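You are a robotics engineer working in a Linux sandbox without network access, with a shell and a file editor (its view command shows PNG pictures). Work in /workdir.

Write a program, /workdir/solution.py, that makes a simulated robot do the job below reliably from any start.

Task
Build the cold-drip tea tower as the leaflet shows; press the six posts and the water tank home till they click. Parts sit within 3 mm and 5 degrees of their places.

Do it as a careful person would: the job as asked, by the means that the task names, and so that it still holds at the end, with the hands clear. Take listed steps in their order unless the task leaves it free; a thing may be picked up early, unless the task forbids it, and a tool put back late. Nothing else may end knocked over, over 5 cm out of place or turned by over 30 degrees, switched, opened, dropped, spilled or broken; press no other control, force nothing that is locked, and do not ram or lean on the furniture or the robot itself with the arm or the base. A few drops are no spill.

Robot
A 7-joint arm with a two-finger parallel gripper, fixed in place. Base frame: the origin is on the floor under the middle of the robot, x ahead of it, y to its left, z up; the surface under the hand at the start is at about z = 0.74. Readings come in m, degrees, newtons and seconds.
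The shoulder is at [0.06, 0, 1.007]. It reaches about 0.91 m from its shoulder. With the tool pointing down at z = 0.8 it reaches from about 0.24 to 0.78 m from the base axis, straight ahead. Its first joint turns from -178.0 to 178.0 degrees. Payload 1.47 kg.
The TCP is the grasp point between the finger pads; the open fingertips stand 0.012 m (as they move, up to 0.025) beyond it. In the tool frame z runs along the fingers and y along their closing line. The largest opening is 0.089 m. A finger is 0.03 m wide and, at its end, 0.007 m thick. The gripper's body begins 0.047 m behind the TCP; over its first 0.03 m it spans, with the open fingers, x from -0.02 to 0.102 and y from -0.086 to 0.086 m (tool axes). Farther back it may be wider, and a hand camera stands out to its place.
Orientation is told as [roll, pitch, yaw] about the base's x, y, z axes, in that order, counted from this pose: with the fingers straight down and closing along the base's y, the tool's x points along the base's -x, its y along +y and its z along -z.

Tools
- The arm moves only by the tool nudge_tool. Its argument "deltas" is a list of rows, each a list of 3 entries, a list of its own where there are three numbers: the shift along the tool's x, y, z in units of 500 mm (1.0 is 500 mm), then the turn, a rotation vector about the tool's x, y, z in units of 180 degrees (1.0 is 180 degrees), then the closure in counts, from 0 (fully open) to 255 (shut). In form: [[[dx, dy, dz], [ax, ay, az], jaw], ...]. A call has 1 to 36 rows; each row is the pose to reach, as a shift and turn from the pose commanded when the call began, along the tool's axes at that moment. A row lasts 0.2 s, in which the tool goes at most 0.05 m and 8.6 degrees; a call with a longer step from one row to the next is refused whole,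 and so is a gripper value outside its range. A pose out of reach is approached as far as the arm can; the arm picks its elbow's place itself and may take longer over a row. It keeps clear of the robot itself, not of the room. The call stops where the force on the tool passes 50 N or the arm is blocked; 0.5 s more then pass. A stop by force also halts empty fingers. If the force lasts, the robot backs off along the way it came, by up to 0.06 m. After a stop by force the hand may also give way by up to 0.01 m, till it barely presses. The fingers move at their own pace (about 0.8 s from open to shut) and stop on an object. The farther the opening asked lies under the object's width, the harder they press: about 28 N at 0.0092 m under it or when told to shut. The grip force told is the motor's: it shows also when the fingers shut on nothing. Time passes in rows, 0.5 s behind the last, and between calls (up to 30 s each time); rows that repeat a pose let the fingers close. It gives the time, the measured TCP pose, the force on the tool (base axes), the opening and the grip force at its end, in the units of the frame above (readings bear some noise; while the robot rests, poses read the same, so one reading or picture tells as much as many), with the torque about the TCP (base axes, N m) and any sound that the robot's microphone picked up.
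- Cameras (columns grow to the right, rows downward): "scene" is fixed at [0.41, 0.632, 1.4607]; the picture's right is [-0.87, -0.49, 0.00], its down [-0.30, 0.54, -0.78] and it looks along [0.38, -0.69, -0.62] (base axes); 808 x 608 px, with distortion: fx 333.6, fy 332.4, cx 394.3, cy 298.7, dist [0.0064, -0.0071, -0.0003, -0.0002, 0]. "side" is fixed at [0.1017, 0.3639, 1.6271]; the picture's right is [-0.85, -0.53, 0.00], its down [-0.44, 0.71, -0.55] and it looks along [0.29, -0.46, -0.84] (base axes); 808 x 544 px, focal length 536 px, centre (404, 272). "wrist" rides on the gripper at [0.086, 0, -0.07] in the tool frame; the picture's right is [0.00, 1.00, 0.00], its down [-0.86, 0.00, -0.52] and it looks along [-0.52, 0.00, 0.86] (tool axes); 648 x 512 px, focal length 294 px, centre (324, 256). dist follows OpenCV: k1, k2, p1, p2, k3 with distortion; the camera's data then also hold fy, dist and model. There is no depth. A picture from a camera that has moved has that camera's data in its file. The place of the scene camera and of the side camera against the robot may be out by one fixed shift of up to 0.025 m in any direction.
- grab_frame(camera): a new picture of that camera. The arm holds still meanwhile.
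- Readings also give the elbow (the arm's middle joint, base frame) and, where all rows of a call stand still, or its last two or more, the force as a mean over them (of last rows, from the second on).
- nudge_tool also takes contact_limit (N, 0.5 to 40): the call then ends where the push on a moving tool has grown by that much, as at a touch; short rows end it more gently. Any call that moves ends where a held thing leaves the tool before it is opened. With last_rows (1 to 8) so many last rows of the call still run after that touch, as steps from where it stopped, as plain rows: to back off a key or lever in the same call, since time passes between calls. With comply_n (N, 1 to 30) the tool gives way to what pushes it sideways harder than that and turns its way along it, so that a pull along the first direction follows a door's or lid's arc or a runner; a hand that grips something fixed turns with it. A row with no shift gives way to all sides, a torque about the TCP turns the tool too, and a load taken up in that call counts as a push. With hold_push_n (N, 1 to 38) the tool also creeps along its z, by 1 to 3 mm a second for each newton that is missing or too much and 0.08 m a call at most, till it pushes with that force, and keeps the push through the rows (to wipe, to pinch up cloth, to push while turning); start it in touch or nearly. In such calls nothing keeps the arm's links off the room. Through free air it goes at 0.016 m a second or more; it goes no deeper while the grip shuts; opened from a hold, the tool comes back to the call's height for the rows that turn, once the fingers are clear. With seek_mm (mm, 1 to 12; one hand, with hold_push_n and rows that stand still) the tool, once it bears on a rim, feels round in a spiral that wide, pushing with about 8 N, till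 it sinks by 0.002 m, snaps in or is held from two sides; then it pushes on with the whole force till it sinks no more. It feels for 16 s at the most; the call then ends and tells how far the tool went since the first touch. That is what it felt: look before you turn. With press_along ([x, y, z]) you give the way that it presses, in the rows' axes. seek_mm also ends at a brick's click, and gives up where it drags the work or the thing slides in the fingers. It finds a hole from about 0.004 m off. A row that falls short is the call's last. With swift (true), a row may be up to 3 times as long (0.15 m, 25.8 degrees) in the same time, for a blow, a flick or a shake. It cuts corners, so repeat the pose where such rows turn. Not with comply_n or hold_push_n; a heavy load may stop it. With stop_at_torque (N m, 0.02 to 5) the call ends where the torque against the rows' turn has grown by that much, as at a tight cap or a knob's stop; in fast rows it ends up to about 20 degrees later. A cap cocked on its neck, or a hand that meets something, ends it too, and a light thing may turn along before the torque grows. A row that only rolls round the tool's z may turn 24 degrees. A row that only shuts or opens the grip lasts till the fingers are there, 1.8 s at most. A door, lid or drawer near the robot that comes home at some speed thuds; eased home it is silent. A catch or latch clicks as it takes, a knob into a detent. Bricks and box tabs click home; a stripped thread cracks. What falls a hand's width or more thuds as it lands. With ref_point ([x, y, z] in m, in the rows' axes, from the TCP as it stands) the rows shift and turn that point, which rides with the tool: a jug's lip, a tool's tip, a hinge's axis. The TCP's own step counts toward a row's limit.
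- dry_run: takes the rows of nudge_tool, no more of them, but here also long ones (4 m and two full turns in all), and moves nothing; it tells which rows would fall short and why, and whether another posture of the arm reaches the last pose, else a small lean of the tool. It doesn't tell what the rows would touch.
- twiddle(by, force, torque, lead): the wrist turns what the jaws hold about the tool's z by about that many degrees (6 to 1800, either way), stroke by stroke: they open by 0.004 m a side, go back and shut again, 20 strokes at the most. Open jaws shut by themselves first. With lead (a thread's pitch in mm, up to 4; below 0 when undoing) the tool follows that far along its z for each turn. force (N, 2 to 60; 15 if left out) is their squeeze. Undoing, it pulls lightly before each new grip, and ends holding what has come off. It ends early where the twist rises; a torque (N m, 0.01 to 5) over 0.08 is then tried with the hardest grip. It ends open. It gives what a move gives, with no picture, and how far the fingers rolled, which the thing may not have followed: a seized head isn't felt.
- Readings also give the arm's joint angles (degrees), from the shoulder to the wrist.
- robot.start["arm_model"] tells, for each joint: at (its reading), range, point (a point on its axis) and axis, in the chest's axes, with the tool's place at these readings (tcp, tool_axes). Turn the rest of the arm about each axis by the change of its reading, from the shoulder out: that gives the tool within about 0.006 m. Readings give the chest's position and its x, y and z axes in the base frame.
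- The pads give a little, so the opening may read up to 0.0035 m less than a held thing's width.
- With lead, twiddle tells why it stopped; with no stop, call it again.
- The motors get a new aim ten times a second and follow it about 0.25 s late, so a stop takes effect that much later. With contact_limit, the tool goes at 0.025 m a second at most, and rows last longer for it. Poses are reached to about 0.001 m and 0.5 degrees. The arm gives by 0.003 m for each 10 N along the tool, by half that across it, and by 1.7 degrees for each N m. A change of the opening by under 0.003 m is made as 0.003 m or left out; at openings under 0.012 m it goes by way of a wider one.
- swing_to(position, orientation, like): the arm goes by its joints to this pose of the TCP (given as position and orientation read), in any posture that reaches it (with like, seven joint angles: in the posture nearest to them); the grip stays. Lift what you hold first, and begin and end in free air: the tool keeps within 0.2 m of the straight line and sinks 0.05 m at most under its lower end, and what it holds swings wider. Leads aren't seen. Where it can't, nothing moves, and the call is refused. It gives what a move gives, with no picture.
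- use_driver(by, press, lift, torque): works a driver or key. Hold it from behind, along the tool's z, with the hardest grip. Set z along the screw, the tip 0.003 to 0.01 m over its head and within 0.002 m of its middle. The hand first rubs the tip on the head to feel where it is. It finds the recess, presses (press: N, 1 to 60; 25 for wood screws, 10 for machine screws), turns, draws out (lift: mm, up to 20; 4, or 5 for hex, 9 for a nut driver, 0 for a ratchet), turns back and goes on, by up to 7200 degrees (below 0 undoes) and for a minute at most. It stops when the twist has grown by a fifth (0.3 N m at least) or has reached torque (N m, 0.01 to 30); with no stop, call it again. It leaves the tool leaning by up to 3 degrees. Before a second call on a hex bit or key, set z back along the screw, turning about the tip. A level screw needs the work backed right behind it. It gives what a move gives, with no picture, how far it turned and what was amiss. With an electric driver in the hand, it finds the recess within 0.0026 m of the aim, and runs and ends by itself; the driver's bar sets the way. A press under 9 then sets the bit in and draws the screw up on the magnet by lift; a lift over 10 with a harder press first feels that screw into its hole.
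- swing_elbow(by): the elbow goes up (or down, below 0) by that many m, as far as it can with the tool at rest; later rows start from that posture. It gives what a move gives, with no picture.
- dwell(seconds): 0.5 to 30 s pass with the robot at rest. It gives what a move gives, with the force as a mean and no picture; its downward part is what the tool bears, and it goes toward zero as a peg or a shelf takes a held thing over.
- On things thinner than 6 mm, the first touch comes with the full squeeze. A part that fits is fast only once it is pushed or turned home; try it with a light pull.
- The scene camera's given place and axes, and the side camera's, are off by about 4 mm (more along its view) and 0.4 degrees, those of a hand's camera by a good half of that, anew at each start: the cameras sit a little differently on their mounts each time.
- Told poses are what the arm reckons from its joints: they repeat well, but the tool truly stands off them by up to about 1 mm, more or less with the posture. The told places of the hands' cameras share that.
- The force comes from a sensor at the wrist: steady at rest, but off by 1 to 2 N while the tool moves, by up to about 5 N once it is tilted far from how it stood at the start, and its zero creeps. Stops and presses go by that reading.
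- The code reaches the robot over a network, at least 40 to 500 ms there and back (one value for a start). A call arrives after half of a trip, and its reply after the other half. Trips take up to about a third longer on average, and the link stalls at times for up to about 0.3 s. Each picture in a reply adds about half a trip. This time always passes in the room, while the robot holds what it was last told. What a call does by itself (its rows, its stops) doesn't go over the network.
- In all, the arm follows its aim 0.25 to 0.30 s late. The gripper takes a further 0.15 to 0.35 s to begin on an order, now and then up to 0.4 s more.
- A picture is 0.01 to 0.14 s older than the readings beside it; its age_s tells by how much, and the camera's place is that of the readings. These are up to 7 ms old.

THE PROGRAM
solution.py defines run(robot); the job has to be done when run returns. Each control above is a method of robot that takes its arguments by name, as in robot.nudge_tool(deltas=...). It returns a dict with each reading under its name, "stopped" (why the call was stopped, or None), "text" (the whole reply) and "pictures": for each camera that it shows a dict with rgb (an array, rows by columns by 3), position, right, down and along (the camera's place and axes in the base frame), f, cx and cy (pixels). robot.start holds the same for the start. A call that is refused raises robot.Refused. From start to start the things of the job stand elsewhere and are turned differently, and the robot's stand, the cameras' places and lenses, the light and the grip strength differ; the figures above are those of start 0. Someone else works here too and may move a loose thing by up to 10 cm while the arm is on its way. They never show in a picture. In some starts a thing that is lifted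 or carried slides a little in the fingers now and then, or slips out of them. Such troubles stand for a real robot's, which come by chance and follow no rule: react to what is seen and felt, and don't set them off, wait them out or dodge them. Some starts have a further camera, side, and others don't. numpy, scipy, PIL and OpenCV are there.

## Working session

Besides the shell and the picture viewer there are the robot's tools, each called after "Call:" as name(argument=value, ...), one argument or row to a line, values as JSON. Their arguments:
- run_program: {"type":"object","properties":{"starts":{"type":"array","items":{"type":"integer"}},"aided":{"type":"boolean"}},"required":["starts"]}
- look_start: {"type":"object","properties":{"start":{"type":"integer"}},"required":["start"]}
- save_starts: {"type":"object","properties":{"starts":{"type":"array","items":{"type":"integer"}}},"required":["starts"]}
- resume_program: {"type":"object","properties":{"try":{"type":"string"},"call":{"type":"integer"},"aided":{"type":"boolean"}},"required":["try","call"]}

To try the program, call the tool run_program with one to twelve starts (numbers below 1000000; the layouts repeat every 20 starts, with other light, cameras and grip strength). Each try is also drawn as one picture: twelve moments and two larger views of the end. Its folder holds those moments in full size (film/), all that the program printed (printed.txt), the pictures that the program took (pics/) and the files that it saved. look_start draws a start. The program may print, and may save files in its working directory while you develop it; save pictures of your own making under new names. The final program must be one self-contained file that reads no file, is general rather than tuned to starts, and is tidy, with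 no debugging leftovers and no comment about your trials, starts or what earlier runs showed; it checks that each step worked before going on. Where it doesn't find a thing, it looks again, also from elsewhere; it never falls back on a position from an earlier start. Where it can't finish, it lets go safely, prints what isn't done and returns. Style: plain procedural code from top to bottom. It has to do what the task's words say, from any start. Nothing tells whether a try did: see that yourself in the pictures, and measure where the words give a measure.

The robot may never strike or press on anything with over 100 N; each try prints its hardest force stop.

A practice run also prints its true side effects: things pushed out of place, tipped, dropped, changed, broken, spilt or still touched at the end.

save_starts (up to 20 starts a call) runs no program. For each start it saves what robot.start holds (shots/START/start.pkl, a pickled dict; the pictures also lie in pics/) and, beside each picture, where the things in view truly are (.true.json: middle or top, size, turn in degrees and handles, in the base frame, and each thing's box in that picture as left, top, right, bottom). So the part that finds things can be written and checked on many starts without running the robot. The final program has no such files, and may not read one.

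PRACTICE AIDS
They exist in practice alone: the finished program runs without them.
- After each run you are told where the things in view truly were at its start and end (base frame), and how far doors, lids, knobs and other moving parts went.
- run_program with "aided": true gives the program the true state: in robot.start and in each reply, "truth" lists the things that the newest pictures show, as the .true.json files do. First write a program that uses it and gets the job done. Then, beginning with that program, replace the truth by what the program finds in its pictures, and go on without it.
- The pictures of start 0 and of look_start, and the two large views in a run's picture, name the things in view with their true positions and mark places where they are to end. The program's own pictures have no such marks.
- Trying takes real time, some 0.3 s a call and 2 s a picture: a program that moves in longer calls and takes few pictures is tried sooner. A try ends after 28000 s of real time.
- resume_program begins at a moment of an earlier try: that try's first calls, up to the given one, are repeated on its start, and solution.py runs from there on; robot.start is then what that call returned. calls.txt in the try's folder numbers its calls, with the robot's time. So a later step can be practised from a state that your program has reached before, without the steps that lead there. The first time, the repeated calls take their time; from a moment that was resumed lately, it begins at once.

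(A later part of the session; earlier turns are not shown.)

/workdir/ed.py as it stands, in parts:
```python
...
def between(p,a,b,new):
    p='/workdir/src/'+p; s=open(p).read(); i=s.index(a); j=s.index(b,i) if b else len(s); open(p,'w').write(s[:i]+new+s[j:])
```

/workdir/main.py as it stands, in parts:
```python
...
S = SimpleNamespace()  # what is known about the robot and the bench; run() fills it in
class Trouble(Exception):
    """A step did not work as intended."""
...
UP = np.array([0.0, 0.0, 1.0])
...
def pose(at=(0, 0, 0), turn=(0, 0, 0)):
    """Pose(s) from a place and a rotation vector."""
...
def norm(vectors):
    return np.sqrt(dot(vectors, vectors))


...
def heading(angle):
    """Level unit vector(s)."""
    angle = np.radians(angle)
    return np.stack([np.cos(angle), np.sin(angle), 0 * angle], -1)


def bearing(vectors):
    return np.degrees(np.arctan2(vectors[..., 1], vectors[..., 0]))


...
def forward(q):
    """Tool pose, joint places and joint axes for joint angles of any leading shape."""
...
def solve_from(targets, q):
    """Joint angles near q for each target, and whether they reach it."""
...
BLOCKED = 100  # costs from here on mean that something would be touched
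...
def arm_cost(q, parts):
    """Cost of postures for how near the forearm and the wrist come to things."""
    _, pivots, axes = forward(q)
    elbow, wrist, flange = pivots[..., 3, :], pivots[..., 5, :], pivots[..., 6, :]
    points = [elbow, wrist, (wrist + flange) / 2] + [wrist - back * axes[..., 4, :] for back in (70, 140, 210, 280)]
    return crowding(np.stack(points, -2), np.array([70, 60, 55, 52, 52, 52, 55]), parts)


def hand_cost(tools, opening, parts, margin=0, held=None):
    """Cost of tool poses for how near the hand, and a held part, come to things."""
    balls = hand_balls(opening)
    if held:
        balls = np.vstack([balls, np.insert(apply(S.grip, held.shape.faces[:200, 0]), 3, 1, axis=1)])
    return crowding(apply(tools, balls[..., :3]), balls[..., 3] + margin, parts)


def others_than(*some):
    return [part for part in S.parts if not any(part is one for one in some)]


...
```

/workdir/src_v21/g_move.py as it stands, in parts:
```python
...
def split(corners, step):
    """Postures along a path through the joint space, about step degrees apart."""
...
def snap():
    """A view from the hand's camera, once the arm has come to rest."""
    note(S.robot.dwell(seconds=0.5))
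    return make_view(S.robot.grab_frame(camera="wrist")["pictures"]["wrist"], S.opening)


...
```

```bash
cd /workdir; cat src/j_work.py src/z_debug.py
```

```text
# ---------------------------------------------------------------- building

def make_step(kind, place, depth, base, span, clicks=False):
    return SimpleNamespace(kind=kind, place=place, depth=depth, base=base, span=span, clicks=clicks)


# The leaflet's steps: the part, its place in the foot's frame, how deep it goes in, what takes it,
# the opening with which the fingertips can press on its top, and whether it clicks.
STEPS = [
    make_step("carafe", pose(15 * UP), 7, "foot", 33),
    *(make_step("thick post", turn @ pose((68, 0, 11.8)), 10.2, "foot", 0, True) for turn in THREE_WAYS),
    make_step("large shelf", pose(120.6 * UP), 13.2, "thick post", 38),
    make_step("amber glass", pose(113.4 * UP), 22.2, "large shelf", 42),
    make_step("infuser", pose(148 * UP), 35.4, "amber glass", 44),
    make_step("dish", pose(187.7 * UP), 7.3, "infuser", 45),
    *(make_step("thin post", turn @ pose((46, 0, 125)), 10.6, "large shelf", 0, True) for turn in THREE_WAYS),
    make_step("small shelf", pose(217.8 * UP), 13.2, "thin post", 24),
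    make_step("nozzle", pose(211.6 * UP) @ spin(60), 21.2, "small shelf", 17),
    make_step("tank", pose(241.4 * UP), 12.2, "nozzle", 48, True),
    make_step("lid", pose(304.3 * UP), 7.1, "tank", 0),
]


def near_posture(tool, q):
    return solve_from(tool[None], q)[0][0]


def take(part, way, views):
    """Grips a part as planned, if it is still where the views showed it, and lifts it."""
    others, part.pose = others_than(part), way.start
    set_jaw(way.opening)
    travel(near_posture(part.pose @ way.grasp @ pose(-BACK * UP), way.posture))
    view, frame = snap(), pose(middle_of(part))
    usual = refine([part], views, frame, np.full(6, 0.01), (1,), others)
    if refine([part], [view], frame, (0.7, 0.7, 0.2, 0.01, 0.01, 0.01), (3, 2, 1.4, 1), others) < 0.55 * usual:
        raise Trouble(f"the {part.kind} is no longer where it was")
    target = part.pose @ way.grasp
    if not approach(target, -target[:3, 2], (20, 6, 0)):
        settle(target)
    short = (inv(S.tool) @ target)[2, 3]
    if short > 3.5:
        rims = [(x, side * (S.opening / 2 + 8), fingertip(S.opening)) for x in range(-15, 16, 3) for side in (1, -1)]
        S.bumps.append(cKDTree(apply(S.tool, np.array(rims))))
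        let_go(way.opening)
        raise Trouble(f"the hand met something on its way to the {part.kind}")
    set_jaw(way.width - 14)
    if not way.width - 5 < S.opening < way.width + 2.5:
        let_go(way.opening)
        raise Trouble(f"the fingers did not close on the {part.kind}")
    S.held, S.width, S.grip, S.origin = part, way.width, pose(short * UP) @ inv(way.grasp), part.pose
    move(pose(15 * UP) @ S.tool, step=4)
    move(pose(25 * UP) @ S.tool, step=10)


def bring(goals, depth):
    """Brings the held part above the handiest of the goals; gives that goal, the opening to let go with, and a view."""
    others = others_than(S.held)
    for _ in range(3):
        tools, grip = goals @ inv(S.grip), S.grip
        costs, postures, openings = access(tools, S.width, others, depth + 30)
        costs += 5 * sight_cost(pose((depth + 5) * UP) @ tools, goals[0, :3, 3] + (depth + 1) * UP, others)
        best = (costs + np.abs(postures - S.q).max(1) / 200).argmin()
        if costs[best] > BLOCKED:
            raise Trouble(f"the hand cannot put the {S.held.kind} down there")
        travel(near_posture(pose((depth + 30) * UP) @ tools[best], postures[best]))
        view = snap()
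        check_grip(view)
        change = inv(grip) @ S.grip
        if norm(change[:3, 3]) < 10 and norm(turn_of(change)) < 6:
            break
    return goals[best], openings[best], view


def set_down(target, depth):
    """Lowers the hand till the held part bears, feeling for the hole if that is too soon; tells whether it went in.

    A post hops from spot to spot for that: rubbed round, it would drag the tower along.
    """
    def height():
        return S.tool[2, 3] - target[2, 3]

    hops = 1.6 * heading(bearing(target[:3, 0]) + np.array([0, 180, 60, 240, 120, 300])) if "post" in S.held.kind else []
    for shift in (0 * UP, *hops):
        settle(pose(shift + (depth + 5) * UP) @ target)
        approach(pose(shift) @ target, UP, (depth + 1, depth - 2, depth / 2 - 1, -2, -7), 5)
        if height() > 3.5:
            push(10)
        if height() > max(3.5, depth - 3.5) and not len(hops):
            push(10, seek_mm=5)
        if height() < max(4.5, 0.45 * depth):
            return True
        move(pose((depth + 5 - height()) * UP) @ S.tool, step=4)
    return False


def put_aside(goals):
    """Sets the held part down on the bench, or back into the rack."""
    goal, opening, _ = bring(goals, 15)
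    approach(goal @ inv(S.grip), UP, (22,), 4)
    settle(pose(20 * UP) @ goal @ inv(S.grip))
    if "post" not in S.held.kind or tilt_of(goal) > 10:
        approach(goal @ inv(S.grip), UP, (8, 2, -4, -10), 4)
    elif not set_down(goal @ inv(S.grip), 14):
        raise Trouble("the post does not go back into the rack")
    let_go(opening)


def lower_into(step, place):
    """Lines the held part up with its place and lowers it; tells whether it has entered."""
    def target():
        return S.parts[0].pose @ place @ inv(S.grip)

    for _ in range(3):
        approach(target(), UP, (step.depth + 7,))
        settle(pose((step.depth + 6) * UP) @ target())
        view = snap()
        check_grip(view)
        if not check_tower(view, step, S.held):
            break
        if set_down(target(), step.depth):
            return True
    move(pose(30 * UP) @ S.tool, step=8)
    return False


def press(force):
    """Presses straight down, up to a force or till there is a click, and eases off again."""
    for share in (0.65, 1):
        if not S.clicked:
            push(share * force)
    push(2)


def press_top(part, step):
    """Presses a part home with the fingertips; tells whether they found it."""
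    top = part.pose[:3, 3] + (part.shape.edges[:, 0, 2].max() + fingertip(step.span)) * UP
    tools = pose(top) @ (ALL_ROUND[:, None] @ pitch(np.array([0.0, 10]))).reshape(-1, 4, 4) @ HAND_DOWN
    costs, postures, _ = access(tools, step.span, others_than(part), 15)
    best = (costs + (180 - tilt_of(tools)) / 3).argmin()
    if costs[best] > BLOCKED:
        raise Trouble(f"the fingertips cannot get at the {part.kind}")
    set_jaw(step.span)
    travel(near_posture(pose(25 * UP) @ tools[best], postures[best]))
    settle(pose(20 * UP) @ tools[best])
    touched = approach(tools[best], UP, (6, -8), 4)
    if touched:
        press(36 if step.clicks else 10)
    move(pose(20 * UP) @ S.tool, step=8)
    return touched


def check_seat(part, step, goal, views):
    """Fits a part that has been let go of at its goal; tells whether it is lined up with it, and whether it is down."""
    raised_by = [pose(height * UP) for height in np.arange(0, step.depth + 2, 3)]
    cocked = [pose(4 * UP + tilt / 3 * way, tilt * np.cross(way, UP))
              for way in heading(np.arange(0.0, 360, 45)) for tilt in (8, 18)]
    fits = []
    for start in raised_by + cocked:
        part.pose, tilted = goal @ start, tilt_of(start) > 1
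        play = np.append(np.multiply((0.5, 0.5, 1.5, 0.5, 0.5), 1 + 4 * tilted), 2 if part.kind in KEYED else 0.01)
        fit = refine([part], views, part.pose, play, screens=tower())
        fits.append((fit - 0.05 * bool(fits) - 0.05 * tilted, part.pose))
    fit, part.pose = max(fits, key=lambda fit: fit[0])
    off = inv(goal) @ part.pose
    lined_up = fit > (0.35 if part.kind in CLEAR else 0.42) and norm(off[:2, 3]) < 2.5 and norm(turn_of(off)) < 4
    return lined_up, lined_up and -5 < off[2, 3] < 2


def finish(part, step, views):
    """Checks a part that has been let go of at its place, and presses it home if need be; tells whether it is home."""
    goals = goals_of(step)
    place = inv(S.parts[0].pose) @ goals[norm(turn_of(inv(goals) @ part.pose)).argmin()]
    pressed = False
    for look in range(3):
        if look or not views:
            views = look_at(middle_of(part), tower())
        for view in views:
            check_tower(view, step, part)
        lined_up, down = check_seat(part, step, S.parts[0].pose @ place, views)
        if not S.clicked and lined_up and not pressed and (step.clicks or look and not down):
            pressed = press_top(part, step)
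        if S.clicked or down and (pressed or not step.clicks):
            part.place, part.step, part.pose = place, step, S.parts[0].pose @ place
            if not lined_up:
                move(pose(40 * UP) @ S.tool, step=10)
                find_tower()
            return True
        if look and not lined_up:
            break
    return False


def build_in(step):
    """Puts the held part into the tower, presses it home if need be, and checks it."""
    part = S.held
    for _ in range(3):
        goal, opening, view = bring(goals_of(step), step.depth)
        place = inv(S.parts[0].pose) @ goal
        if check_tower(view, step, part) and lower_into(step, place):
            break
        find_tower()
    else:
        raise Trouble(f"the {part.kind} does not go in")
    if step.clicks:
        press(20 if "post" in part.kind else 30)  # any more, and it would slide in the fingers
    let_go(opening)
    if not finish(part, step, [snap()]):
        raise Trouble(f"the {part.kind} does not sit in its place")


def part_for(step):
    """The part to go on with: first one that got lost or lies on the foot, last one that lies askew.
    Where none turns up, it may have fallen into its place."""
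    loose = [part for part in others_than(*tower()) if part.kind == step.kind]
    if not loose:
        if S.failures < 2:
            raise Trouble(f"the {step.kind} is not to be found")
        loose = [make_part(step.kind, goals_of(step)[0])]
        S.parts += loose
    return min(loose, key=lambda part: (is_good(part), not over_foot(middle_of(part)), tilt_of(part.pose) > 10))


def locate(part):
    """Finds how a loose part lies now, and gives close views of it; forgets it if they do not show it."""
    for _ in range(2):
        views = inspect(part)
        if is_good(part):
            return views
    S.parts = others_than(part)
    raise Trouble(f"the {part.kind} is not in sight")


def in_the_way(part, step):
    """The loose part that lies on this one or leaves the hand no room, if any."""
    loose = others_than(part, *tower())
    for other in loose:
        if distance_to([other], surface_of(part) + np.array([6, 12, 20])[:, None, None] * UP).min() < -1:
            return other
    points = np.vstack([surface_of(part), surface_of(S.parts[0])])
    near = [other for other in loose if distance_to([other], points, 50.0).min() < 40]
    if near and plan(part, step, others_than(part)).cost > BLOCKED:
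        return next((other for other in near if plan(part, step, others_than(part, other)).cost < BLOCKED), None)
    return None


def work_on(step):
    """Takes a step's part to its place, or makes the move that is needed first."""
    part = part_for(step)
    off = (part.pose - goals_of(step)[0])[:3, 3]
    if norm(off[:2]) < 15 and off[2] > -15 and finish(part, step, []):
        return
    if not is_good(part):
        locate(part)
        return
    obstacle = in_the_way(part, step)
    if obstacle:
        part, step = obstacle, next(later for later in STEPS if later.kind == obstacle.kind)
    views = locate(part)
    way = plan(part, step, others_than(part), aside=bool(obstacle))
    if way.cost > BLOCKED:
        raise Trouble(f"there is no way to take the {part.kind}")
    take(part, way, views)
    if way.rest is None:
        build_in(step)
    else:
        put_aside(way.rest)


def free_hand():
    """What the hand holds goes back to where it was taken from, or else onto a clear patch of the bench."""
    if S.held:
        patches = [rests.reshape(-1, 4, 4) for rests in resting_places(S.held)]
        for goals in (S.origin @ same_poses(S.held.kind), *patches):
            try:
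                if S.held:
                    put_aside(goals)
            except (Trouble, S.robot.Refused) as trouble:
                print(f"Setting down did not work: {trouble}.")
    if S.held:
        with suppress(Trouble):
            approach(S.tool, -UP, np.linspace(0, surface_of(S.held)[:, 2].min() - S.table + 10, 8)[1:], 4)
            let_go(S.width + 10)


def steps_left():
    return [step for step in STEPS if not any(part.step is step for part in S.parts)]


def do_step(step):
    """Works on a step while it is the next one; where it keeps going wrong, the whole bench is looked over anew."""
    S.clicked, S.failures, S.bumps = False, 0, []
    for _ in range(20):
        try:
            if S.in_doubt:
                take_stock()
            work_on(step)
        except (Trouble, S.robot.Refused) as trouble:
            print(f"Trying again: {trouble}.")
            S.failures += 1
            free_hand()
            S.in_doubt = S.failures % 3 == 0 or len(S.parts) <= len(STEPS)
        if not any(first is step for first in steps_left()[:1]):
            return
        if S.failures == 8:
            break
    raise Trouble(f"the {step.kind} could not be put in")


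def run(robot):
    S.robot, S.held, S.parts, S.clutter, S.clicked = robot, None, [], None, False
    S.in_doubt, S.chance = True, np.random.default_rng(0)
    S.mount_error, S.table = np.eye(4), 740.0
    learn_arm(robot.start)
    note(robot.start)
    try:
        for _ in range(len(STEPS) + 6):
            do_step(steps_left()[0])
            if not steps_left():
                move(pose(40 * UP) @ S.tool)
                break
    except (Trouble, robot.Refused) as trouble:
        print(f"Stopping: {trouble}.")
    missing = ", ".join(step.kind for step in steps_left())
    print(f"Not built in: {missing}." if missing else "The tower is built.")


import pickle, time, sys, traceback, os
LOG=[]; OUT=None; T0=time.time()
np.set_printoptions(precision=1,suppress=True,linewidth=200)
def say(*a): print('%4.0f'%(time.time()-T0),*a,file=OUT,flush=True)
def state(): return [(p.kind,p.pose,p.place) for p in S.parts]
def dump(): pickle.dump((LOG,[(p.kind,p.pose) for p in S.parts],S.mount_error,S.table),open('log.pkl','wb'))
CALLS=[0]; TRUTH={}
class Spy:
    def __init__(s,r): s.r=r; s.Refused=r.Refused; s.start=r.start
    def __getattr__(s,n):
        def f(**k):
            try: r=getattr(s.r,n)(**k)
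            except s.Refused as e: say('   REFUSED',n,str(e)[:150],S.q.round(),np.round(k.get('like',0)),np.round(k.get('position',0),2)*1000); raise
            CALLS[0]+=1; S.last=r if 'force' in r else S.last
            if r.get('stopped') or r.get('heard'): say('   #%d'%CALLS[0],n,'stop:',str(r.get('stopped'))[:110],'| heard',r.get('heard'),'F',r.get('force'),'w',r.get('opening'),'at',np.round(r.get('position'),3)*1000,np.round(r.get('joint angles')) if 'asked' not in str(r.get('stopped')) else '')
            return r
        return f
def snap():
    note(S.robot.dwell(seconds=0.5)); r=S.robot.grab_frame(camera="wrist"); c=r["pictures"]["wrist"]
    v=make_view(c,S.opening); v.n=len(LOG)
    LOG.append(({k:x for k,x in c.items() if k!='rgb'},cv2.imencode('.png',c['rgb'])[1],S.opening,state(),(S.held.kind,S.grip) if S.held else None,r.get('truth')))
    tr=r.get('truth') or []
    if isinstance(tr,dict): tr=tr.get('things',[])
    TRUTH['now']=tr
    for t in tr:
        if 'post' in t['name'] or 'centre' not in t: continue
        c=1000*np.array(t['centre']); o=TRUTH.get(t['name'])
        if o is not None and norm(o-c)>6 and c[2]<800 and not (S.held and S.held.kind==NAMES.get(t['name'])): say('   TRUTH moved',t['name'],o,c)
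        TRUTH[t['name']]=c
    return v
NAMES={'tower foot':'foot','small carafe':'carafe','large oak shelf':'large shelf','amber brewing glass':'amber glass','steel infuser':'infuser','drip dish':'dish','small oak shelf':'small shelf','drip nozzle':'nozzle','tank lid':'lid','thick post':'thick post','thin post':'thin post','water tank':'tank'}
def err(p):
    ts=[t for t in TRUTH.get('now',[]) if NAMES.get(t['name'])==p.kind]
    if not ts: return ''
    e=p.shape.edges[:,0]; c=apply(p.pose,((e.min(0)+e.max(0))/2)[None])[0]
    t=min(ts,key=lambda t:norm(1000*np.array(t['centre'])-c))
    return 'ERR %s tilt %.0f/%s'%(c-1000*np.array(t['centre']),tilt_of(p.pose),t.get('tilt'))
def wrap(name,after,before=lambda *a,**k:None):
    f=globals()[name]
    def g(*a,**k):
        b=before(*a,**k); r=f(*a,**k); after(b,r,*a,**k); return r
    globals()[name]=g
FITS=[]
wrap('refine',lambda b,r,*a,**k:FITS.append(r))
def six(T): return np.r_[T[:3,3],turn_of(T)]
wrap('inspect',lambda b,r,p,*a:say('inspect %s %.2f->%.2f moved %.1f tilt %.0f'%(p.kind,b[0],p.score,norm(b[1]-middle_of(p)),tilt_of(p.pose)),middle_of(p).round(),[x.n for x in r],err(p)),lambda p,*a:(p.score,middle_of(p)))
wrap('plan',lambda b,r,p,*a,**k:say('plan %s cost %.1f tilt %.0f open %.0f'%(p.kind,r.cost,180-tilt_of(r.grasp),r.opening),r.posture.round(),'' if r.rest is None else ('REST',r.rest[0][:3,3],tilt_of(r.rest[0]))))
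wrap('take',lambda b,r,p,w,v:say(' took: v%d fit %.2f/%.2f shift'%(len(LOG)-1,FITS[-1],FITS[-2]),S.origin[:3,3]-w.start[:3,3],'w %.1f'%S.opening))
wrap('check_grip',lambda b,r,v:say(' grip v%d fits'%v.n,np.array(FITS[b[1]:b[1]+5])*10,'change',(S.grip[:3,3]-b[0][:3,3]),turn_of(S.grip@inv(b[0])),err(S.held)),lambda v:(S.grip,len(FITS)))
wrap('check_tower',lambda b,r,v,*a:say(' tower v%d'%v.n,r,'fits %.2f %.2f'%(FITS[-2],FITS[-1]),'change',S.parts[0].pose[:2,3]-b[:2,3],'%.2f'%turn_of(S.parts[0].pose@inv(b))[2],err(S.parts[0])),lambda *a:S.parts[0].pose)
wrap('approach',lambda b,r,T,way,st,*a:say('  approach',np.array(st),r,'off',S.tool[:3,3]-T[:3,3],'%.1f'%norm(turn_of(inv(T)@S.tool)),'F',S.last['force']))
wrap('push',lambda b,r,f,**k:say('  push',f,k,'moved',S.tool[:3,3]-b,'F',S.last['force'],[l for l in S.last['text'].split('\n') if 'mm' in l or 'felt' in l or 'sank' in l] if k else ''),lambda *a,**k:S.tool[:3,3])
wrap('check_seat',lambda b,r,p,st,g,v:say(' seat',bool(r[0]),bool(r[1]),'fits %.2f %.2f'%(FITS[b],max(FITS[b+1:])),six(inv(g)@p.pose),err(p)),lambda *a:len(FITS))
wrap('carry_to',lambda b,r,q:np.abs(S.q-q).max()>5 and say('  carried, off',(S.q-q).round()))
wrap('swing',lambda b,r,q,*a:S.held and say('  swung',b.round(),q.round()),lambda *a:S.q)
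wrap('press_top',lambda *a:say(' pressed top'))
wrap('find_tower',lambda b,r:say(' find_tower',six(inv(b)@S.parts[0].pose)),lambda:S.parts[0].pose)
wrap('take_stock',lambda b,r:(say('stock table %.1f'%S.table,six(S.mount_error),' '.join('%s %.2f'%(p.kind[:5],p.score) for p in S.parts)),dump()))
wrap('give_up_grip',lambda *a:0,lambda:say('SLIP',S.held.kind,'at',middle_of(S.held),'low %.0f'%(surface_of(S.held)[:,2].min()-S.table),'from',S.origin[:3,3],'foot',S.parts[0].pose[:2,3]))
def keep(step):
    say('== %s (call %d)'%(step.kind,CALLS[0]))
    pickle.dump(dict(parts=state(),mount_error=S.mount_error,table=S.table,green=S.green,clutter=np.float16(S.clutter),spots=S.spots,room=S.room,jaw=S.jaw),open('state%d.pkl'%CALLS[0],'wb'))
wrap('work_on',lambda *a:dump(),keep)
_run=run
_print=print
def print(*a,**k):
    if not k: say('PRINT',*a)
    _print(*a,**k)
def run(robot):
    global OUT,take_stock,steps_left
    OUT=open('log.txt','w'); S.last=robot.start
    if robot.start['clock']>1:
        d=pickle.load(open(open('/workdir/resume.txt').read().strip(),'rb')); stock=take_stock
        def take_stock():
            global take_stock
            take_stock=stock
            for k,T,pl in d.pop('parts'): S.parts.append(make_part(k,T)); S.parts[-1].place=pl; S.parts[-1].score=.5
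            for p in tower()[1:]: p.step=min((s for s in STEPS if s.kind==p.kind),key=lambda s:norm(s.place[:3,3]-p.place[:3,3]))
            S.__dict__.update(d); S.clutter=np.float32(S.clutter); S.in_doubt=False
        built=sum(p[2] is not None for p in d['parts'])-1; left=steps_left
        def steps_left(): return left() if S.parts else STEPS[built:]
    try: _run(Spy(robot))
    except Exception: say(traceback.format_exc()); raise
    finally: dump()
    _print('real time %.0f'%(time.time()-T0))
```

```bash
cd /workdir; cat src/d_sight.py src/e_find.py
```

```text
# ---------------------------------------------------------------- pictures and fitting

def make_view(picture, opening):
    """What the fitting needs of a wrist picture."""
    told = pose(1000 * np.array(picture["position"]))
    told[:3, :3] = Rotation.from_matrix(np.transpose([picture[k] for k in ("right", "down", "along")])).as_matrix()
    image = cv2.GaussianBlur(picture["rgb"].astype(np.float32), (0, 0), 0.7)
    level = 32 * (cv2.GaussianBlur(image.mean(2), (0, 0), 5)[..., None] + 40)
    across, down = cv2.Scharr(image, -1, 1, 0) / level, cv2.Scharr(image, -1, 0, 1) / level
    slopes = np.dstack([(across ** 2 - down ** 2).sum(2), (2 * across * down).sum(2)])
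    view = SimpleNamespace(told=told, tool=told @ inv(WRIST_CAMERA), image=np.float16(image), slopes=slopes, kept={},
                           focal=picture["f"], centre=np.array([picture["cx"], picture["cy"]]) - 0.5,
                           open=np.pad(np.ones_like(picture["rgb"][4:-4, 4:-4, 0]), 4))
    view.grain = np.median(np.sqrt(norm(slopes)))
    balls = hand_balls(opening)
    pixels, depths = project(view, apply(view.tool, balls[:, :3]))
    for pixel, depth, radius in zip(pixels, depths, balls[:, 3]):
        if depth > 2 * radius:
            cv2.circle(view.open, tuple(int(c) for c in pixel), int(view.focal * (radius + 1) / depth), 0, -1)
    return view


def camera_of(view):
    return view.told @ S.mount_error


def project(view, points):
    """Pixels and depths of points."""
    camera = camera_of(view)
    local = (points - camera[:3, 3]) @ camera[:3, :3]
    depths = local[..., 2]
    return view.centre + view.focal * local[..., :2] / np.maximum(depths, 1)[..., None], depths


def pick_pixels(image, pixels):
    """The image's values at pixels; beyond its border, those at the border."""
    column = np.clip(pixels[..., 0] + 0.5, 0, image.shape[1] - 1).astype(int)
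    return image[np.clip(pixels[..., 1] + 0.5, 0, image.shape[0] - 1).astype(int), column]


def in_sight(view, points):
    """Which points lie in the picture and clear of the hand."""
    pixels, depths = project(view, points)
    return (depths > 20) & (pick_pixels(view.open, pixels) > 0)


def unhidden(view, points, screens):
    """Which points the camera sees past the given parts."""
    rays = unit(camera_of(view)[:3, 3] - points)
    steps = np.cumsum(np.linspace(1.5, 11, 36))
    screens = [part for part in screens if part.kind not in CLEAR]
    return in_sight(view, points) & (distance_to(screens, points[:, None] + steps[:, None] * rays[:, None]).min(1) > -0.6)


def eye_in(poses, view):
    """The camera's place in the frame of each pose."""
    return (inv(poses) @ camera_of(view))[..., :3, 3]


def facing_edges(view, kind, poses):
    """Which of a part's edge samples are on its outline, or on a side that faces the camera."""
    points, _, one, other = SHAPES[kind].edges.transpose(1, 0, 2)
    first, second = (eye_in(poses, view) @ normals.T > dot(points, normals) for normals in (one, other))
    return np.where(dot(one, other) > 0.995, first != second, first | second | (kind in CLEAR))


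def visible_edges(view, parts, screens):
    """Points and directions of the parts' edges and outlines that show in the view."""
    edges = np.vstack([carry(part.pose, part.shape.edges[facing_edges(view, part.kind, part.pose), :2]) for part in parts])
    return edges[unhidden(view, edges[:, 0], parts + screens)]


def match_edges(view, edges, spread):
    """For each edge sample: the pixel offset of the likeliest edge in the picture, its weight (0 to 1),
    and how the sample's own offset grows as it shifts in the room."""
    pixels, depths = project(view, edges[:, 0])
    along = unit(project(view, edges[:, 0] + 0.1 * edges[:, 1])[0] - pixels)
    normal = along[:, ::-1] * (1, -1)
    steps = np.arange(-2 * spread - 1, 2 * spread + 1.1, 0.5)
    line = np.float32(pixels[:, None] + steps[:, None] * normal[:, None])
    slopes = cv2.remap(view.slopes, line, None, cv2.INTER_CUBIC)
    double = np.stack([normal[:, 0] ** 2 - normal[:, 1] ** 2, 2 * normal[:, 0] * normal[:, 1]], -1)
    strength = np.sqrt(np.maximum(dot(slopes, double[:, None]), 0))
    before, peak, after = strength[:, :-2], strength[:, 1:-1], strength[:, 2:]
    offsets = steps[1:-1] + 0.25 * (before - after) / np.minimum(before - 2 * peak + after, -1e-9)
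    weights = (peak > np.maximum(before, after)) * peak ** 2 / (peak ** 2 + (3 * view.grain) ** 2)
    weights = weights * np.exp(-0.5 * (offsets / spread) ** 2)
    best = np.arange(len(edges)), (weights * peak ** 0.5).argmax(1)
    pull = np.column_stack([view.focal * normal, -dot(normal, pixels - view.centre)]) / depths[:, None]
    return np.where(weights[best] > 0, offsets[best], 0), weights[best], pull @ camera_of(view)[:3, :3].T


def levers(frame, points, pull):
    """How the offsets grow with a shift along, and a turn about, each of the frame's axes."""
    return np.hstack([pull @ frame[:3, :3], np.radians(np.cross(points - frame[:3, 3], pull)) @ frame[:3, :3]])


def refine(parts, views, frame, play, spreads=(3, 2, 1.4, 1, 0.7), screens=(), mount_play=1e-4):
    """Moves the parts as one till their edges lie on those in the views, and tells how well they do (0 to 1).

    play says how far they may be off along and about the frame's axes, mount_play the same for the camera's mount.
    """
    stiffness = 1 / np.append(play, mount_play * np.ones(6)) ** 2
    total, fit = np.zeros(12), 0.0
    for spread in spreads:
        shown = [(view, visible_edges(view, parts, list(screens))) for view in views]
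        shown = [(view, edges) for view, edges in shown if len(edges)]
        if sum(len(edges) for _, edges in shown) < 15:
            return 0.0
        for _ in range(2):
            rows, offsets, weights = [], [], []
            for view, edges in shown:
                offset, weight, pull = match_edges(view, edges, spread)
                rows.append(np.hstack([levers(frame, edges[:, 0], pull), -levers(camera_of(view), edges[:, 0], pull)]))
                offsets.append(offset)
                weights.append(weight)
            rows, offsets, weights = np.vstack(rows), np.hstack(offsets), np.hstack(weights)
            weighted = rows.T * weights / spread ** 2
            step = np.linalg.solve(weighted @ rows + np.diag(stiffness), weighted @ offsets - stiffness * total)
            total += step
            shift = frame @ pose(step[:3], step[3:6]) @ inv(frame)
            S.mount_error = S.mount_error @ pose(step[6:9], step[9:])
            for part in parts:
                part.pose = shift @ part.pose
            shown = [(view, carry(shift, edges)) for view, edges in shown]
            fit = weights.mean()
    return fit


# ---------------------------------------------------------------- finding the parts

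# Colour of each skin against the bench's green, as (warmth, purpleness, brightness): middle and spread.
TONES = dict(oak=((0.70, 0.07, -0.15), (0.10, 0.05, 0.30)), walnut=((0.60, 0.22, -0.80), (0.18, 0.07, 0.30)),
             brass=((1.20, -0.50, -0.30), (0.40, 0.22, 0.70)), amber=((0.90, 0.17, -0.50), (0.25, 0.09, 0.18)),
             steel=((0.03, 0.21, -0.25), (0.05, 0.04, 0.30)), blue=((-0.60, 0.48, -0.35), (0.25, 0.14, 0.50)),
             cork=((0.60, 0.08, -0.15), (0.18, 0.05, 0.22)), white=((0.06, 0.20, 0.50), (0.05, 0.05, 0.15)),
             dark=((0.50, 0.10, -1.40), (0.80, 0.40, 0.45)), glass=((0.00, 0.11, 0.08), (0.05, 0.035, 0.20)),
             bench=((0.00, 0.00, -0.15), (0.03, 0.025, 0.50)))
MARKS = {"foot": "oak", "large shelf": "oak", "small shelf": "oak", "thick post": "walnut", "thin post": "walnut",
         "lid": "walnut", "carafe": "cork", "amber glass": "amber", "infuser": "steel", "dish": "blue",
         "nozzle": "brass", "tank": "white"}
TILE, REACH = 60, 930


def tones_of(view):
    red, green, blue = np.log(view.image + np.float32(4), dtype=np.float32).transpose(2, 0, 1)
    return np.dstack([red - blue, red + blue - 2 * green, green])


def learn_green(views):
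    """The bench's colour: the commonest of the greens."""
    tones = np.vstack([tones_of(view)[::4, ::4][view.open[::4, ::4] > 0] for view in views])
    tones = tones[(tones[:, 1] < -0.12) & (np.abs(tones[:, 0]) < 0.3)]
    if len(tones) < 2000:
        raise Trouble("the bench is not in sight")
    S.green = np.median(tones, 0)
    S.green = np.median(tones[norm((tones - S.green)[:, :2]) < 0.05], 0)


def likeness(view, skin):
    """How much each pixel looks like the skin (0 to 255); the hand and the border look like nothing."""
    if skin not in view.kept:
        tones = tones_of(view) - np.float32(S.green)
        bench = norm(tones[..., :2]) < 0.04
        if bench.mean() > 0.05:
            tones[..., 2] -= np.median(tones[bench, 2])
        middle, spread = np.float32(TONES[skin])
        off = cv2.transform(((tones - middle) / spread) ** 2, np.full((1, 3), 0.2))
        view.kept[skin] = np.uint8(255 / (1 + off * off * off)) * view.open
    return view.kept[skin]


def bench_spots(centre, count, step):
    """A square grid of points on the bench."""
    steps = (np.arange(count) - (count - 1) / 2) * step
    return np.stack(np.meshgrid(centre[0] + steps, centre[1] + steps, [S.table], indexing="ij"), -1)[:, :, 0]


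def top_view(views, skin, spots, height):
    """The mean likeness to a skin over the views, at a height above each spot."""
    total, seen = np.zeros((2,) + spots.shape[:-1])
    for view in views:
        points = spots + height * UP
        sees = in_sight(view, points)
        total += sees * pick_pixels(likeness(view, skin), project(view, points)[0])
        seen += sees
    return total / 255 / np.maximum(seen, 1)


def attitudes(kind, any_way):
    """Ways in which a part can rest on the bench, or lean on something, as poses over the origin."""
    shape = SHAPES[kind]
    step = np.degrees(8 / shape.radius)
    if kind in HOLES:
        turns = spin(np.arange(0, 120, step))
        if any_way:
            turns = np.vstack([turns] + [pose(turn=15 * way) @ turns for way in heading(np.arange(0.0, 360, 45))])
    else:
        tilts = np.arange(181.0)
        heights = -apply(pitch(tilts) @ spin(90), shape.edges[:, 0] - shape.middle)[..., 2].min(1)
        tilts = tilts[::15] if any_way else tilts[heights == ndimage.minimum_filter1d(heights, 9)]
        counts = [max(1, int(360 * np.sin(np.radians(tilt)) / step)) for tilt in tilts]
        turns = np.vstack([spin(np.arange(count) * 360 / count) @ pitch(tilt) for tilt, count in zip(tilts, counts)]) @ spin(90)
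    poses = turns @ pose(-shape.middle)
    poses[:, 2, 3] -= apply(poses, shape.edges[:, 0])[..., 2].min(1)
    return poses


def edge_likeness(view, slack):
    """How much of an edge lies within slack pixels (0 to 255), in a layer for each of eight directions."""
    if slack not in view.kept:
        square = np.maximum(view.slopes @ np.float32(heading(np.arange(0.0, 360, 45))[:, :2].T), 0)
        layers = cv2.dilate(np.uint8(255 * square / (square + (4 * view.grain) ** 2)), np.ones((2 * slack + 1,) * 2))
        view.kept[slack] = np.ascontiguousarray(layers.transpose(2, 0, 1) * view.open)
    return view.kept[slack]


def layers_of(view, starts, ends):
    """The layer for the direction that each edge has in the view."""
    return np.round(bearing(project(view, ends)[0] - project(view, starts)[0]) / 22.5 + 4).astype(int) % 8


def some_of(samples, usable):
    """Up to 32 usable samples for each pose, and which of the 32 are real."""
    order = np.argsort(~usable, axis=1, kind="stable")[:, :32]
    return samples[order], np.take_along_axis(usable, order, 1)


def sweep(view, image, points, real, shifts, layers=0):
    """The image's mean (0 to 1) over the real points of each pose, for each shift of that pose."""
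    def index(pixels):
        return np.round(pixels).astype(int) @ (1, image.shape[-1])

    moves = index(project(view, points[0, 0] + shifts)[0] - project(view, points[0, 0])[0])
    places = np.where(real, index(project(view, points)[0]) + layers * view.open.size, -image.size)
    totals = image.take(places[..., None] + moves, mode="clip").sum(1, np.uint16)
    return totals / (255 * np.maximum(real.sum(1, keepdims=True), 4))


def neutral(kind):
    """The least colour score of a part that lies against others, where colours say little."""
    return 0.22 if kind in CLEAR else 0.3


def over_foot(points):
    return norm((points - S.parts[0].pose[:3, 3])[..., :2]) < 100 if S.parts else np.zeros(points.shape[:-1], bool)


def colour_scores(kind, poses, shifts, views):
    """How well the part's colours, and their absence round it, match the views: a score per pose and shift."""
    shape = SHAPES[kind]
    shares = np.bincount(shape.skins[(shape.skins != list(SKINS).index("d")) | (kind == "knob")]) ** 0.3
    scores = 0
    for skin in np.flatnonzero(shares):
        points, normals = shape.faces[np.flatnonzero(shape.skins == skin)[:250]].transpose(1, 0, 2)
        outer = dot(points[:, :2], normals[:, :2]) > -1
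        for view in views:
            image = likeness(view, list(SKINS.values())[skin])
            sight = unit(eye_in(poses, view))
            facing = sight @ normals.T
            within, real = some_of(points, (facing > 0.1) | (kind in CLEAR))
            scores = scores + shares[skin] * sweep(view, image, apply(poses, within), real, shifts)
            beyond, real = some_of(points + 6 * normals, (np.abs(facing) < 0.3) & outer)
            real &= shape.distance(beyond + np.linspace(-1, 1, 6)[:, None, None, None] * shape.radius * sight[:, None]).min(0) > 2
            scores = scores - 0.7 * shares[skin] * sweep(view, image, apply(poses, beyond), real, shifts)
    least = neutral(kind) * over_foot(apply(poses, shape.middle[None]) + shifts)
    return np.maximum(scores / shares.sum() / len(views), least)


def edge_scores(kind, poses, shifts, views):
    """How well the part's edges match the views: a score per pose and shift."""
    scores = 0
    for view in views:
        edges, real = some_of(SHAPES[kind].edges, facing_edges(view, kind, poses))
        points = apply(poses, edges[:, :, 0])
        layers = layers_of(view, points, apply(poses, edges[:, :, 0] + edges[:, :, 1]))
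        slack = int(project(view, points[0, 0])[1] < 350)
        scores = scores + sweep(view, edge_likeness(view, slack), points, real, shifts, layers)
    return scores / len(views)


def best_views(views, point, radius, count):
    """The nearest views that show the space round a point."""
    probes = point + radius * np.vstack([0 * UP, heading(np.arange(0.0, 360, 45))])
    shown = np.array([in_sight(view, probes).mean() for view in views])
    costs = np.array([norm(camera_of(view)[:3, 3] - point) for view in views]) / (shown + 0.01) ** 2
    return [views[k] for k in np.argsort(costs)[:count] if shown[k] > 0.6]


def tilt_of(T):
    return angle_between(T[..., :3, 2], UP)


def turn_to_knob(nozzle, views):
    """Turns the nozzle about its axis to where the views show its knob."""
    turns = nozzle.pose @ spin(np.arange(0.0, 360, 4))
    shifts = np.mgrid[-1:2:2, -1:2:2, -1:2:2].reshape(3, -1).T
    scores = colour_scores("knob", turns @ KNOB_POSE, shifts, views) * edge_scores("knob", turns @ KNOB_POSE, shifts, views)
    nozzle.pose = turns[scores.max(1).argmax()]


def turned_over(part):
    return part.pose @ pose(2 * part.shape.middle, (180, 0, 0))


def turn_to_holes(large_shelf, views):
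    """Turns the large shelf over where the views say so: its inner holes show on the top face only."""
    upright = tilt_of(large_shelf.pose) < 90
    spots = apply(large_shelf.pose, 46 * heading(np.array([0, 120, 240])) + upright * SHELF_HEIGHT * UP)
    wood = np.mean([pick_pixels(likeness(view, "oak"), project(view, spots)[0]) for view in views]) > 128
    if wood == upright:
        large_shelf.pose = turned_over(large_shelf)


def settle_on(part, views, screens):
    """Refines a loose part's pose and tells how well its edges fit."""
    def play(tilt):
        return 6, 6, 6, tilt, tilt, 6 if part.kind in KEYED else 0.01

    refine([part], views, part.pose @ pose(part.shape.middle), play(8), (5, 3, 2, 1.4), screens)
    if part.kind == "nozzle":
        turn_to_knob(part, views)
    if part.kind == "large shelf":
        turn_to_holes(part, views)
    level = min(tilt_of(part.pose), 180 - tilt_of(part.pose)) < 6
    if level:
        part.pose = levelled(part.pose, middle_of(part))
    return refine([part], views, part.pose @ pose(part.shape.middle), play(0.01 if level else 8), (2, 1.4, 1, 0.7), screens)


def levelled(T, pivot):
    """The pose turned about a point so that its z axis is plumb."""
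    return pose(pivot) @ pose(turn=np.degrees(np.cross(T[:3, 2], UP * np.sign(T[2, 2])))) @ pose(-pivot) @ T


def rate(part, views, screens):
    """Refines a guessed part and gives it a score from its edges and colours."""
    views = best_views(views, middle_of(part), part.shape.radius, 6)
    part.score = 0.0
    if views:
        edges = settle_on(part, views, screens)
        colours = colour_scores(part.kind, part.pose[None], np.zeros((1, 3)), views)[0, 0]
        colours = max(colours, neutral(part.kind) * (distance_to(screens, surface_of(part)).min() < 3))
        sunk = max(0, S.table - apply(part.pose, part.shape.edges[:, 0])[:, 2].min() - 3)
        part.score = np.sqrt(edges * colours) * min(1, 0.6 + 0.2 * len(views)) - 0.03 * sunk
        part.score *= 1 - 0.04 * (tilt_of(part.pose) > 150)
    if part.score > 0.25:
        shown, whole = (sum(len(visible_edges(view, [part], some)) for view in views) for some in (screens, []))
        part.score *= min(1, shown / whole / 0.6) ** 0.5
    return part.score


def overlaps(part, others, share=0.15):
    """Whether a part takes up the same room as one of the others, and does not just lie on it or under it."""
    def inside(a, b):
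        return all((distance_to([b], surface_of(a, 300) + lift * UP) < 1).mean() > share for lift in (2.5, -2.5))

    return any(inside(part, other) or inside(other, part) for other in others)


def guess_poses(kind, views, centre, radius, any_way):
    """Rough poses in which the views may show a kind of part, on the bench or on the foot, the likeliest first."""
    spots = bench_spots(centre, 10 * (2 * radius // TILE + 1), TILE / 10)
    marked = np.max([top_view(views, MARKS[kind], spots, height) for height in (10, 30, 65)], 0)
    marked = ndimage.uniform_filter((marked > 0.3) * 1.0, 16)[5::10, 5::10] > 0.01
    bench = ndimage.uniform_filter(top_view(views, "bench", spots, 0), 34)[5::10, 5::10] > 0.1
    tiles = spots[5::10, 5::10]
    tiles = np.vstack([tiles[marked & bench], tiles[over_foot(tiles) & (kind != "foot")] + 22 * UP])
    poses = attitudes(kind, any_way)
    shifts = np.mgrid[-28:32:4, -28:32:4, :17:8].reshape(3, -1).T
    guesses = []
    for tile in tiles[norm((tiles - centre)[:, :2]) < radius]:
        chosen = best_views(views, tile + 30 * UP, 30, 4)
        scores = colour_scores(kind, pose(tile) @ poses, shifts, chosen) if chosen else np.zeros(1)
        if scores.max() > 0.15:
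            scores = np.sqrt(scores * edge_scores(kind, pose(tile) @ poses, shifts, chosen)) - 0.002 * shifts[:, 2]
            scores *= scores == ndimage.maximum_filter(scores.reshape(-1, 15, 15, 3), (1, 9, 9, 5)).reshape(scores.shape)
            for best in {scores[0].argmax(), *np.argsort(-scores, None)[:8 if radius == REACH else 40]}:
                turn, shift = divmod(best, len(shifts))
                guesses.append((scores[turn, shift], pose(tile + shifts[shift]) @ poses[turn]))
    return [T for _, T in sorted(guesses, key=lambda guess: -guess[0])]


def search(kind, views, known, centre, radius, any_way=False):
    """The likeliest poses of a kind of part within a radius of a point, as scored parts, the best first."""
    tried, found = [], []
    for guess in guess_poses(kind, views, centre, radius, any_way):
        part = make_part(kind, guess)
        beside = [angle_between(axis, guess[:3, 2]) for middle, axis in tried if norm(middle - middle_of(part)) < 25]
        if len(beside) >= (5 if radius == REACH else 12) or min(beside, default=90) < 10 or overlaps(part, known, 0.35):
            continue
        tried.append((middle_of(part), guess[:3, 2]))
        if rate(part, views, known) > 0.1 and not overlaps(part, known):
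            found.append(part)
        if len(tried) >= (30 if "post" in kind else 16):
            break
    if "post" in kind:  # its two ends are easily mixed up
        for part in sorted(found, key=lambda part: -part.score)[:3]:
            reverse = make_part(kind, turned_over(part))
            if rate(reverse, views, known) > part.score and not overlaps(reverse, known):
                found.append(reverse)
    return sorted(found, key=lambda part: -part.score)
```

```bash
cd /workdir; grep -H "SLIP" runs/01[0-9]_*/log.txt runs/02*/log.txt | cut -c1-200 | grep -v z_drop | tail -60; ls runs | tail -50 | tr '\n' ' '; cat drops.txt | head; cat dev.py
```

```text
runs/020_start70/log.txt: 451 SLIP carafe at [179.  381.9 872.2] low 100 from [174.4 379.6 739.3] foot [403.7 439.6]
runs/020_start91/log.txt: 830 SLIP dish at [ 261.5 -443.7  787.9] low 40 from [ 262.1 -443.6  739.4] foot [522.8   4.4]
runs/020_start91/log.txt:1430 SLIP lid at [363.8  94.8 788.8] low 41 from [364.1  94.8 739.5] foot [526.2   6.6]
runs/020_start93/log.txt: 803 SLIP dish at [685.3 134.6 856.5] low 109 from [678.5 133.3 739.3] foot [471.  449.6]
runs/021_start106/log.txt: 986 SLIP dish at [536.6  87.2 788.2] low 40 from [535.9  87.1 739.4] foot [414.7 424.3]
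runs/021_start93/log.txt:1127 SLIP thin post at [ 60.4 507.3 966.4] low 175 from [ 59.5 487.9 746.8] foot [471.8 448.4]
010_start35 010_start36 010_start37 010_start38 010_start39 011_start46 011_start50 012_start58 013_start40 013_start41 013_start42 013_start43 013_start44 013_start45 013_start47 013_start48 013_start49 013_start66 014_start49 015_start63 015_start65 015_start70 015_start72 015_start74 015_start77 016_start60 016_start61 017_start77 018_start80 018_start82 018_start90 018_start91 018_start93 018_start95 019_start84 019_start86 019_start96 019_start99 020_start104 020_start70 020_start72 020_start80 020_start91 020_start93 021_start106 021_start108 021_start109 021_start115 021_start116 021_start93 dict(drop={'thick post':.6,'thin post':.6,'carafe':.7,'amber glass':.7,'infuser':.7,'nozzle':.8,'tank':.7,'small shelf':.7},flip={'dish':(125,115,105),'lid':(140,125,115,105),'large shelf':(125,115,105)})
import glob,pickle,time,json,os,sys
_src=''.join(open(f).read() for f in sorted(glob.glob('/workdir/src/[a-w]_*.py')))
exec(compile(_src,'/workdir/main.py','exec')); open('/workdir/main.py','w').write(_src)
S.mount_error=np.eye(4); S.table=740.; S.held=None; S.clutter=None; S.parts=[]; S.bumps=[]; S.failures=0
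learn_arm(pickle.load(open('/workdir/shots/0/start.pkl','rb')))
def mk(c,w=89.):
    v=make_view(c,w); v.rgb=c['rgb']; return v
def crop(v,parts,centre=None,half=60,size=320,screens=(),mask=False):
    centre=middle_of(parts[0]) if centre is None else centre
    uv,d=project(v,centre); k=size/2/(half*v.focal/d)
    M=np.array([[k,0,size/2-uv[0]*k],[0,k,size/2-uv[1]*k]])
    im=v.rgb[...,::-1].copy()
    if mask: im[...,2]=np.where(v.open==0,np.minimum(255,im[...,2]+60.),im[...,2])
    im=cv2.warpAffine(im,M,(size,size),flags=cv2.INTER_CUBIC)
    if parts:
      e=visible_edges(v,parts,list(screens))
      if len(e):
        o,w,_=match_edges(v,e,.7)
        for p,ww in zip(project(v,e[:,0])[0]@M[:,:2].T+M[:,2],w): cv2.circle(im,(int(p[0]*16),int(p[1]*16)),14,(0,255,0) if ww>.4 else (255,0,255),-1,cv2.LINE_AA,4)
    return im
def full(v,parts,screens=(),mask=True,k=1.):
    im=v.rgb[...,::-1].copy()
    if mask: im[...,2]=np.where(v.open==0,np.minimum(255,im[...,2]+60.),im[...,2])
    im=cv2.resize(im,None,fx=k,fy=k,interpolation=cv2.INTER_CUBIC)
    if parts:
      e=visible_edges(v,parts,list(screens))
      if len(e):
        o,w,_=match_edges(v,e,.7)
        for p,ww in zip((project(v,e[:,0])[0]+.5)*k-.5,w): cv2.circle(im,(int(p[0]*16),int(p[1]*16)),10,(0,255,0) if ww>.4 else (255,0,255),-1,cv2.LINE_AA,4)
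    return im
def sheet(ims,cols,name='v/m.png'):
    ims=list(ims)
    while len(ims)%cols: ims.append(0*ims[0])
    cv2.imwrite('/workdir/'+name,np.vstack([np.hstack(ims[i:i+cols]) for i in range(0,len(ims),cols)]))
def label(im,t): cv2.putText(im,t,(3,14),0,.45,(0,255,255),1); return im
np.set_printoptions(precision=2,suppress=True,linewidth=170)
NAMES={'tower foot':'foot','small carafe':'carafe','large oak shelf':'large shelf','amber brewing glass':'amber glass','steel infuser':'infuser','drip dish':'dish','small oak shelf':'small shelf','drip nozzle':'nozzle','tank lid':'lid','thick post':'thick post','thin post':'thin post','water tank':'tank'}
def load(n):
    d=glob.glob(f'/workdir/runs/0[01][09]_start{n}/data.pkl')[0]
    out,truth=pickle.load(open(d,'rb')); vs=[]
    for tag,c,T,w in out:
        v=mk(c,w); v.tag=tag; vs.append(v)
    return vs,truth
def loadrun(d):
    d=glob.glob('/workdir/runs/'+d+'*')[-1]
    L=pickle.load(open(d+'/log.pkl','rb'))
    S.mount_error,S.table=L[2],L[3]; S.parts=[make_part(*a) for a in L[1]]
    def get(n):
        c,png,w=L[0][n][:3]; v=mk(dict(c,rgb=cv2.imdecode(png,1)),w); v.n=n; v.extra=L[0][n][3:]; return v
    learn_green([get(n) for n in range(0,min(17,len(L[0])),2)])
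    return get,L
def handview(h):
    S.mount_error,S.table=h['mount'],h['table']
    v=mk(dict(h['c'],rgb=cv2.imdecode(h['png'],1)),h['w']); v.n=h['n']
    p=make_part(h['kind'],v.tool@h['grip'])
    S.parts=[]
    for k,T,pl in h['st']:
        if k==h['kind'] and pl is None and norm(T[:3,3]-p.pose[:3,3])<60: continue
        S.parts.append(make_part(k,T)); S.parts[-1].place=pl
    S.parts.append(p); S.held,S.grip,S.width=p,h['grip'],GRIPS[p.kind][0][0]
    return v,p
```

```bash
cd /workdir; cp -r src src_v22; cat > e1.py <<'EOF'
from ed import *
between('g_move.py','def raised(q, level):','def snap():','''def at_level(q, level):
    """The posture with the tool moved up or down to a level, and drawn in as far as that takes."""
    tool = forward(q)[0]
    inwards = -heading(bearing(tool[:3, 3] - S.shoulder))
    postures, reached = solve_from(pose((level - tool[2, 3]) * UP + np.arange(0, 300, 40)[:, None] * inwards) @ tool, q)
    return postures[reached.argmax()]


def raised(q, level):
    return q if forward(q)[0][2, 3] > level - 20 else at_level(q, level)


def paths_to(goal):
    """Paths to choose from: across at some level, by way of an easy posture, or across low and only then up."""
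    levels = S.table + np.arange(105, 480, 45)
    starts, ends = ([raised(q, level) for level in levels] for q in (S.q, goal))
    middle = np.array([(S.q[0] + goal[0]) / 2, -15, 0, 85, 0, 85, (S.q[6] + goal[6]) / 2])
    ways = [[start, end] for start, end in zip(starts, ends)] + [[starts[k], middle, ends[k]] for k in (1, 4, 7)]
    way_off = norm((forward(goal)[0] - S.tool)[:2, 3])
    if S.held and way_off > 250:
        near = goal + (S.q - goal) * 190 / way_off
        ways += [[starts[k], at_level(near, levels[k]), raised(near, levels[high]), ends[high]]
                 for k in range(3) for high in range(k + 1, 7, 2)]
    return [split([S.q, *way, goal], 40) for way in ways]


def path_cost(path):
    """Cost of a path for its length, its height, and for coming nearer to things than it must at its ends."""
    postures, parts = split([S.q, *path], 2), others_than(S.held)
    tools = forward(postures)[0]
    margin = np.minimum(norm(tools[:, :3, 3] - tools[0, :3, 3]), norm(tools[:, :3, 3] - tools[-1, :3, 3]))
    crowded = hand_cost(tools, S.opening, parts, np.minimum(margin / 5, 15)[:, None], S.held) + arm_cost(postures, parts)
    unavoidable = np.maximum(np.minimum.accumulate(crowded), np.minimum.accumulate(crowded[::-1])[::-1])
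    height = (tools[:, 2, 3].mean() - S.table) / (80 if S.held else 400)
    return (crowded - unavoidable).max() + 2 * (crowded > BLOCKED).sum() + len(postures) / 100 + height


def travel(goal):
    """Takes the arm through free air to a posture, by the best way that the robot accepts."""
    for choice in range(3):
        paths = paths_to(goal)
        cost, path = sorted(zip(map(path_cost, paths), paths), key=lambda option: option[0])[choice]
        if cost > BLOCKED / 2:
            break
        with suppress(S.robot.Refused):
            for posture in path:
                (carry_to if S.held else swing)(posture)
            return
    raise Trouble("there is no free way for the arm")


''')
EOF
cat ed.py; python e1.py; sed -n '/def at_level/,/def survey/p' src/g_move.py | tail -12
```

```text
def sub(p,old,new):
    p='/workdir/src/'+p; s=open(p).read(); assert s.count(old)==1,(p,old,s.count(old)); open(p,'w').write(s.replace(old,new))
def between(p,a,b,new):
    p='/workdir/src/'+p; s=open(p).read(); i=s.index(a); j=s.index(b,i) if b else len(s); open(p,'w').write(s[:i]+new+s[j:])
                (carry_to if S.held else swing)(posture)
            return
    raise Trouble("there is no free way for the arm")


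def snap():
    """A view from the hand's camera, once the arm has come to rest."""
    note(S.robot.dwell(seconds=0.5))
    return make_view(S.robot.grab_frame(camera="wrist")["pictures"]["wrist"], S.opening)


def survey():
```

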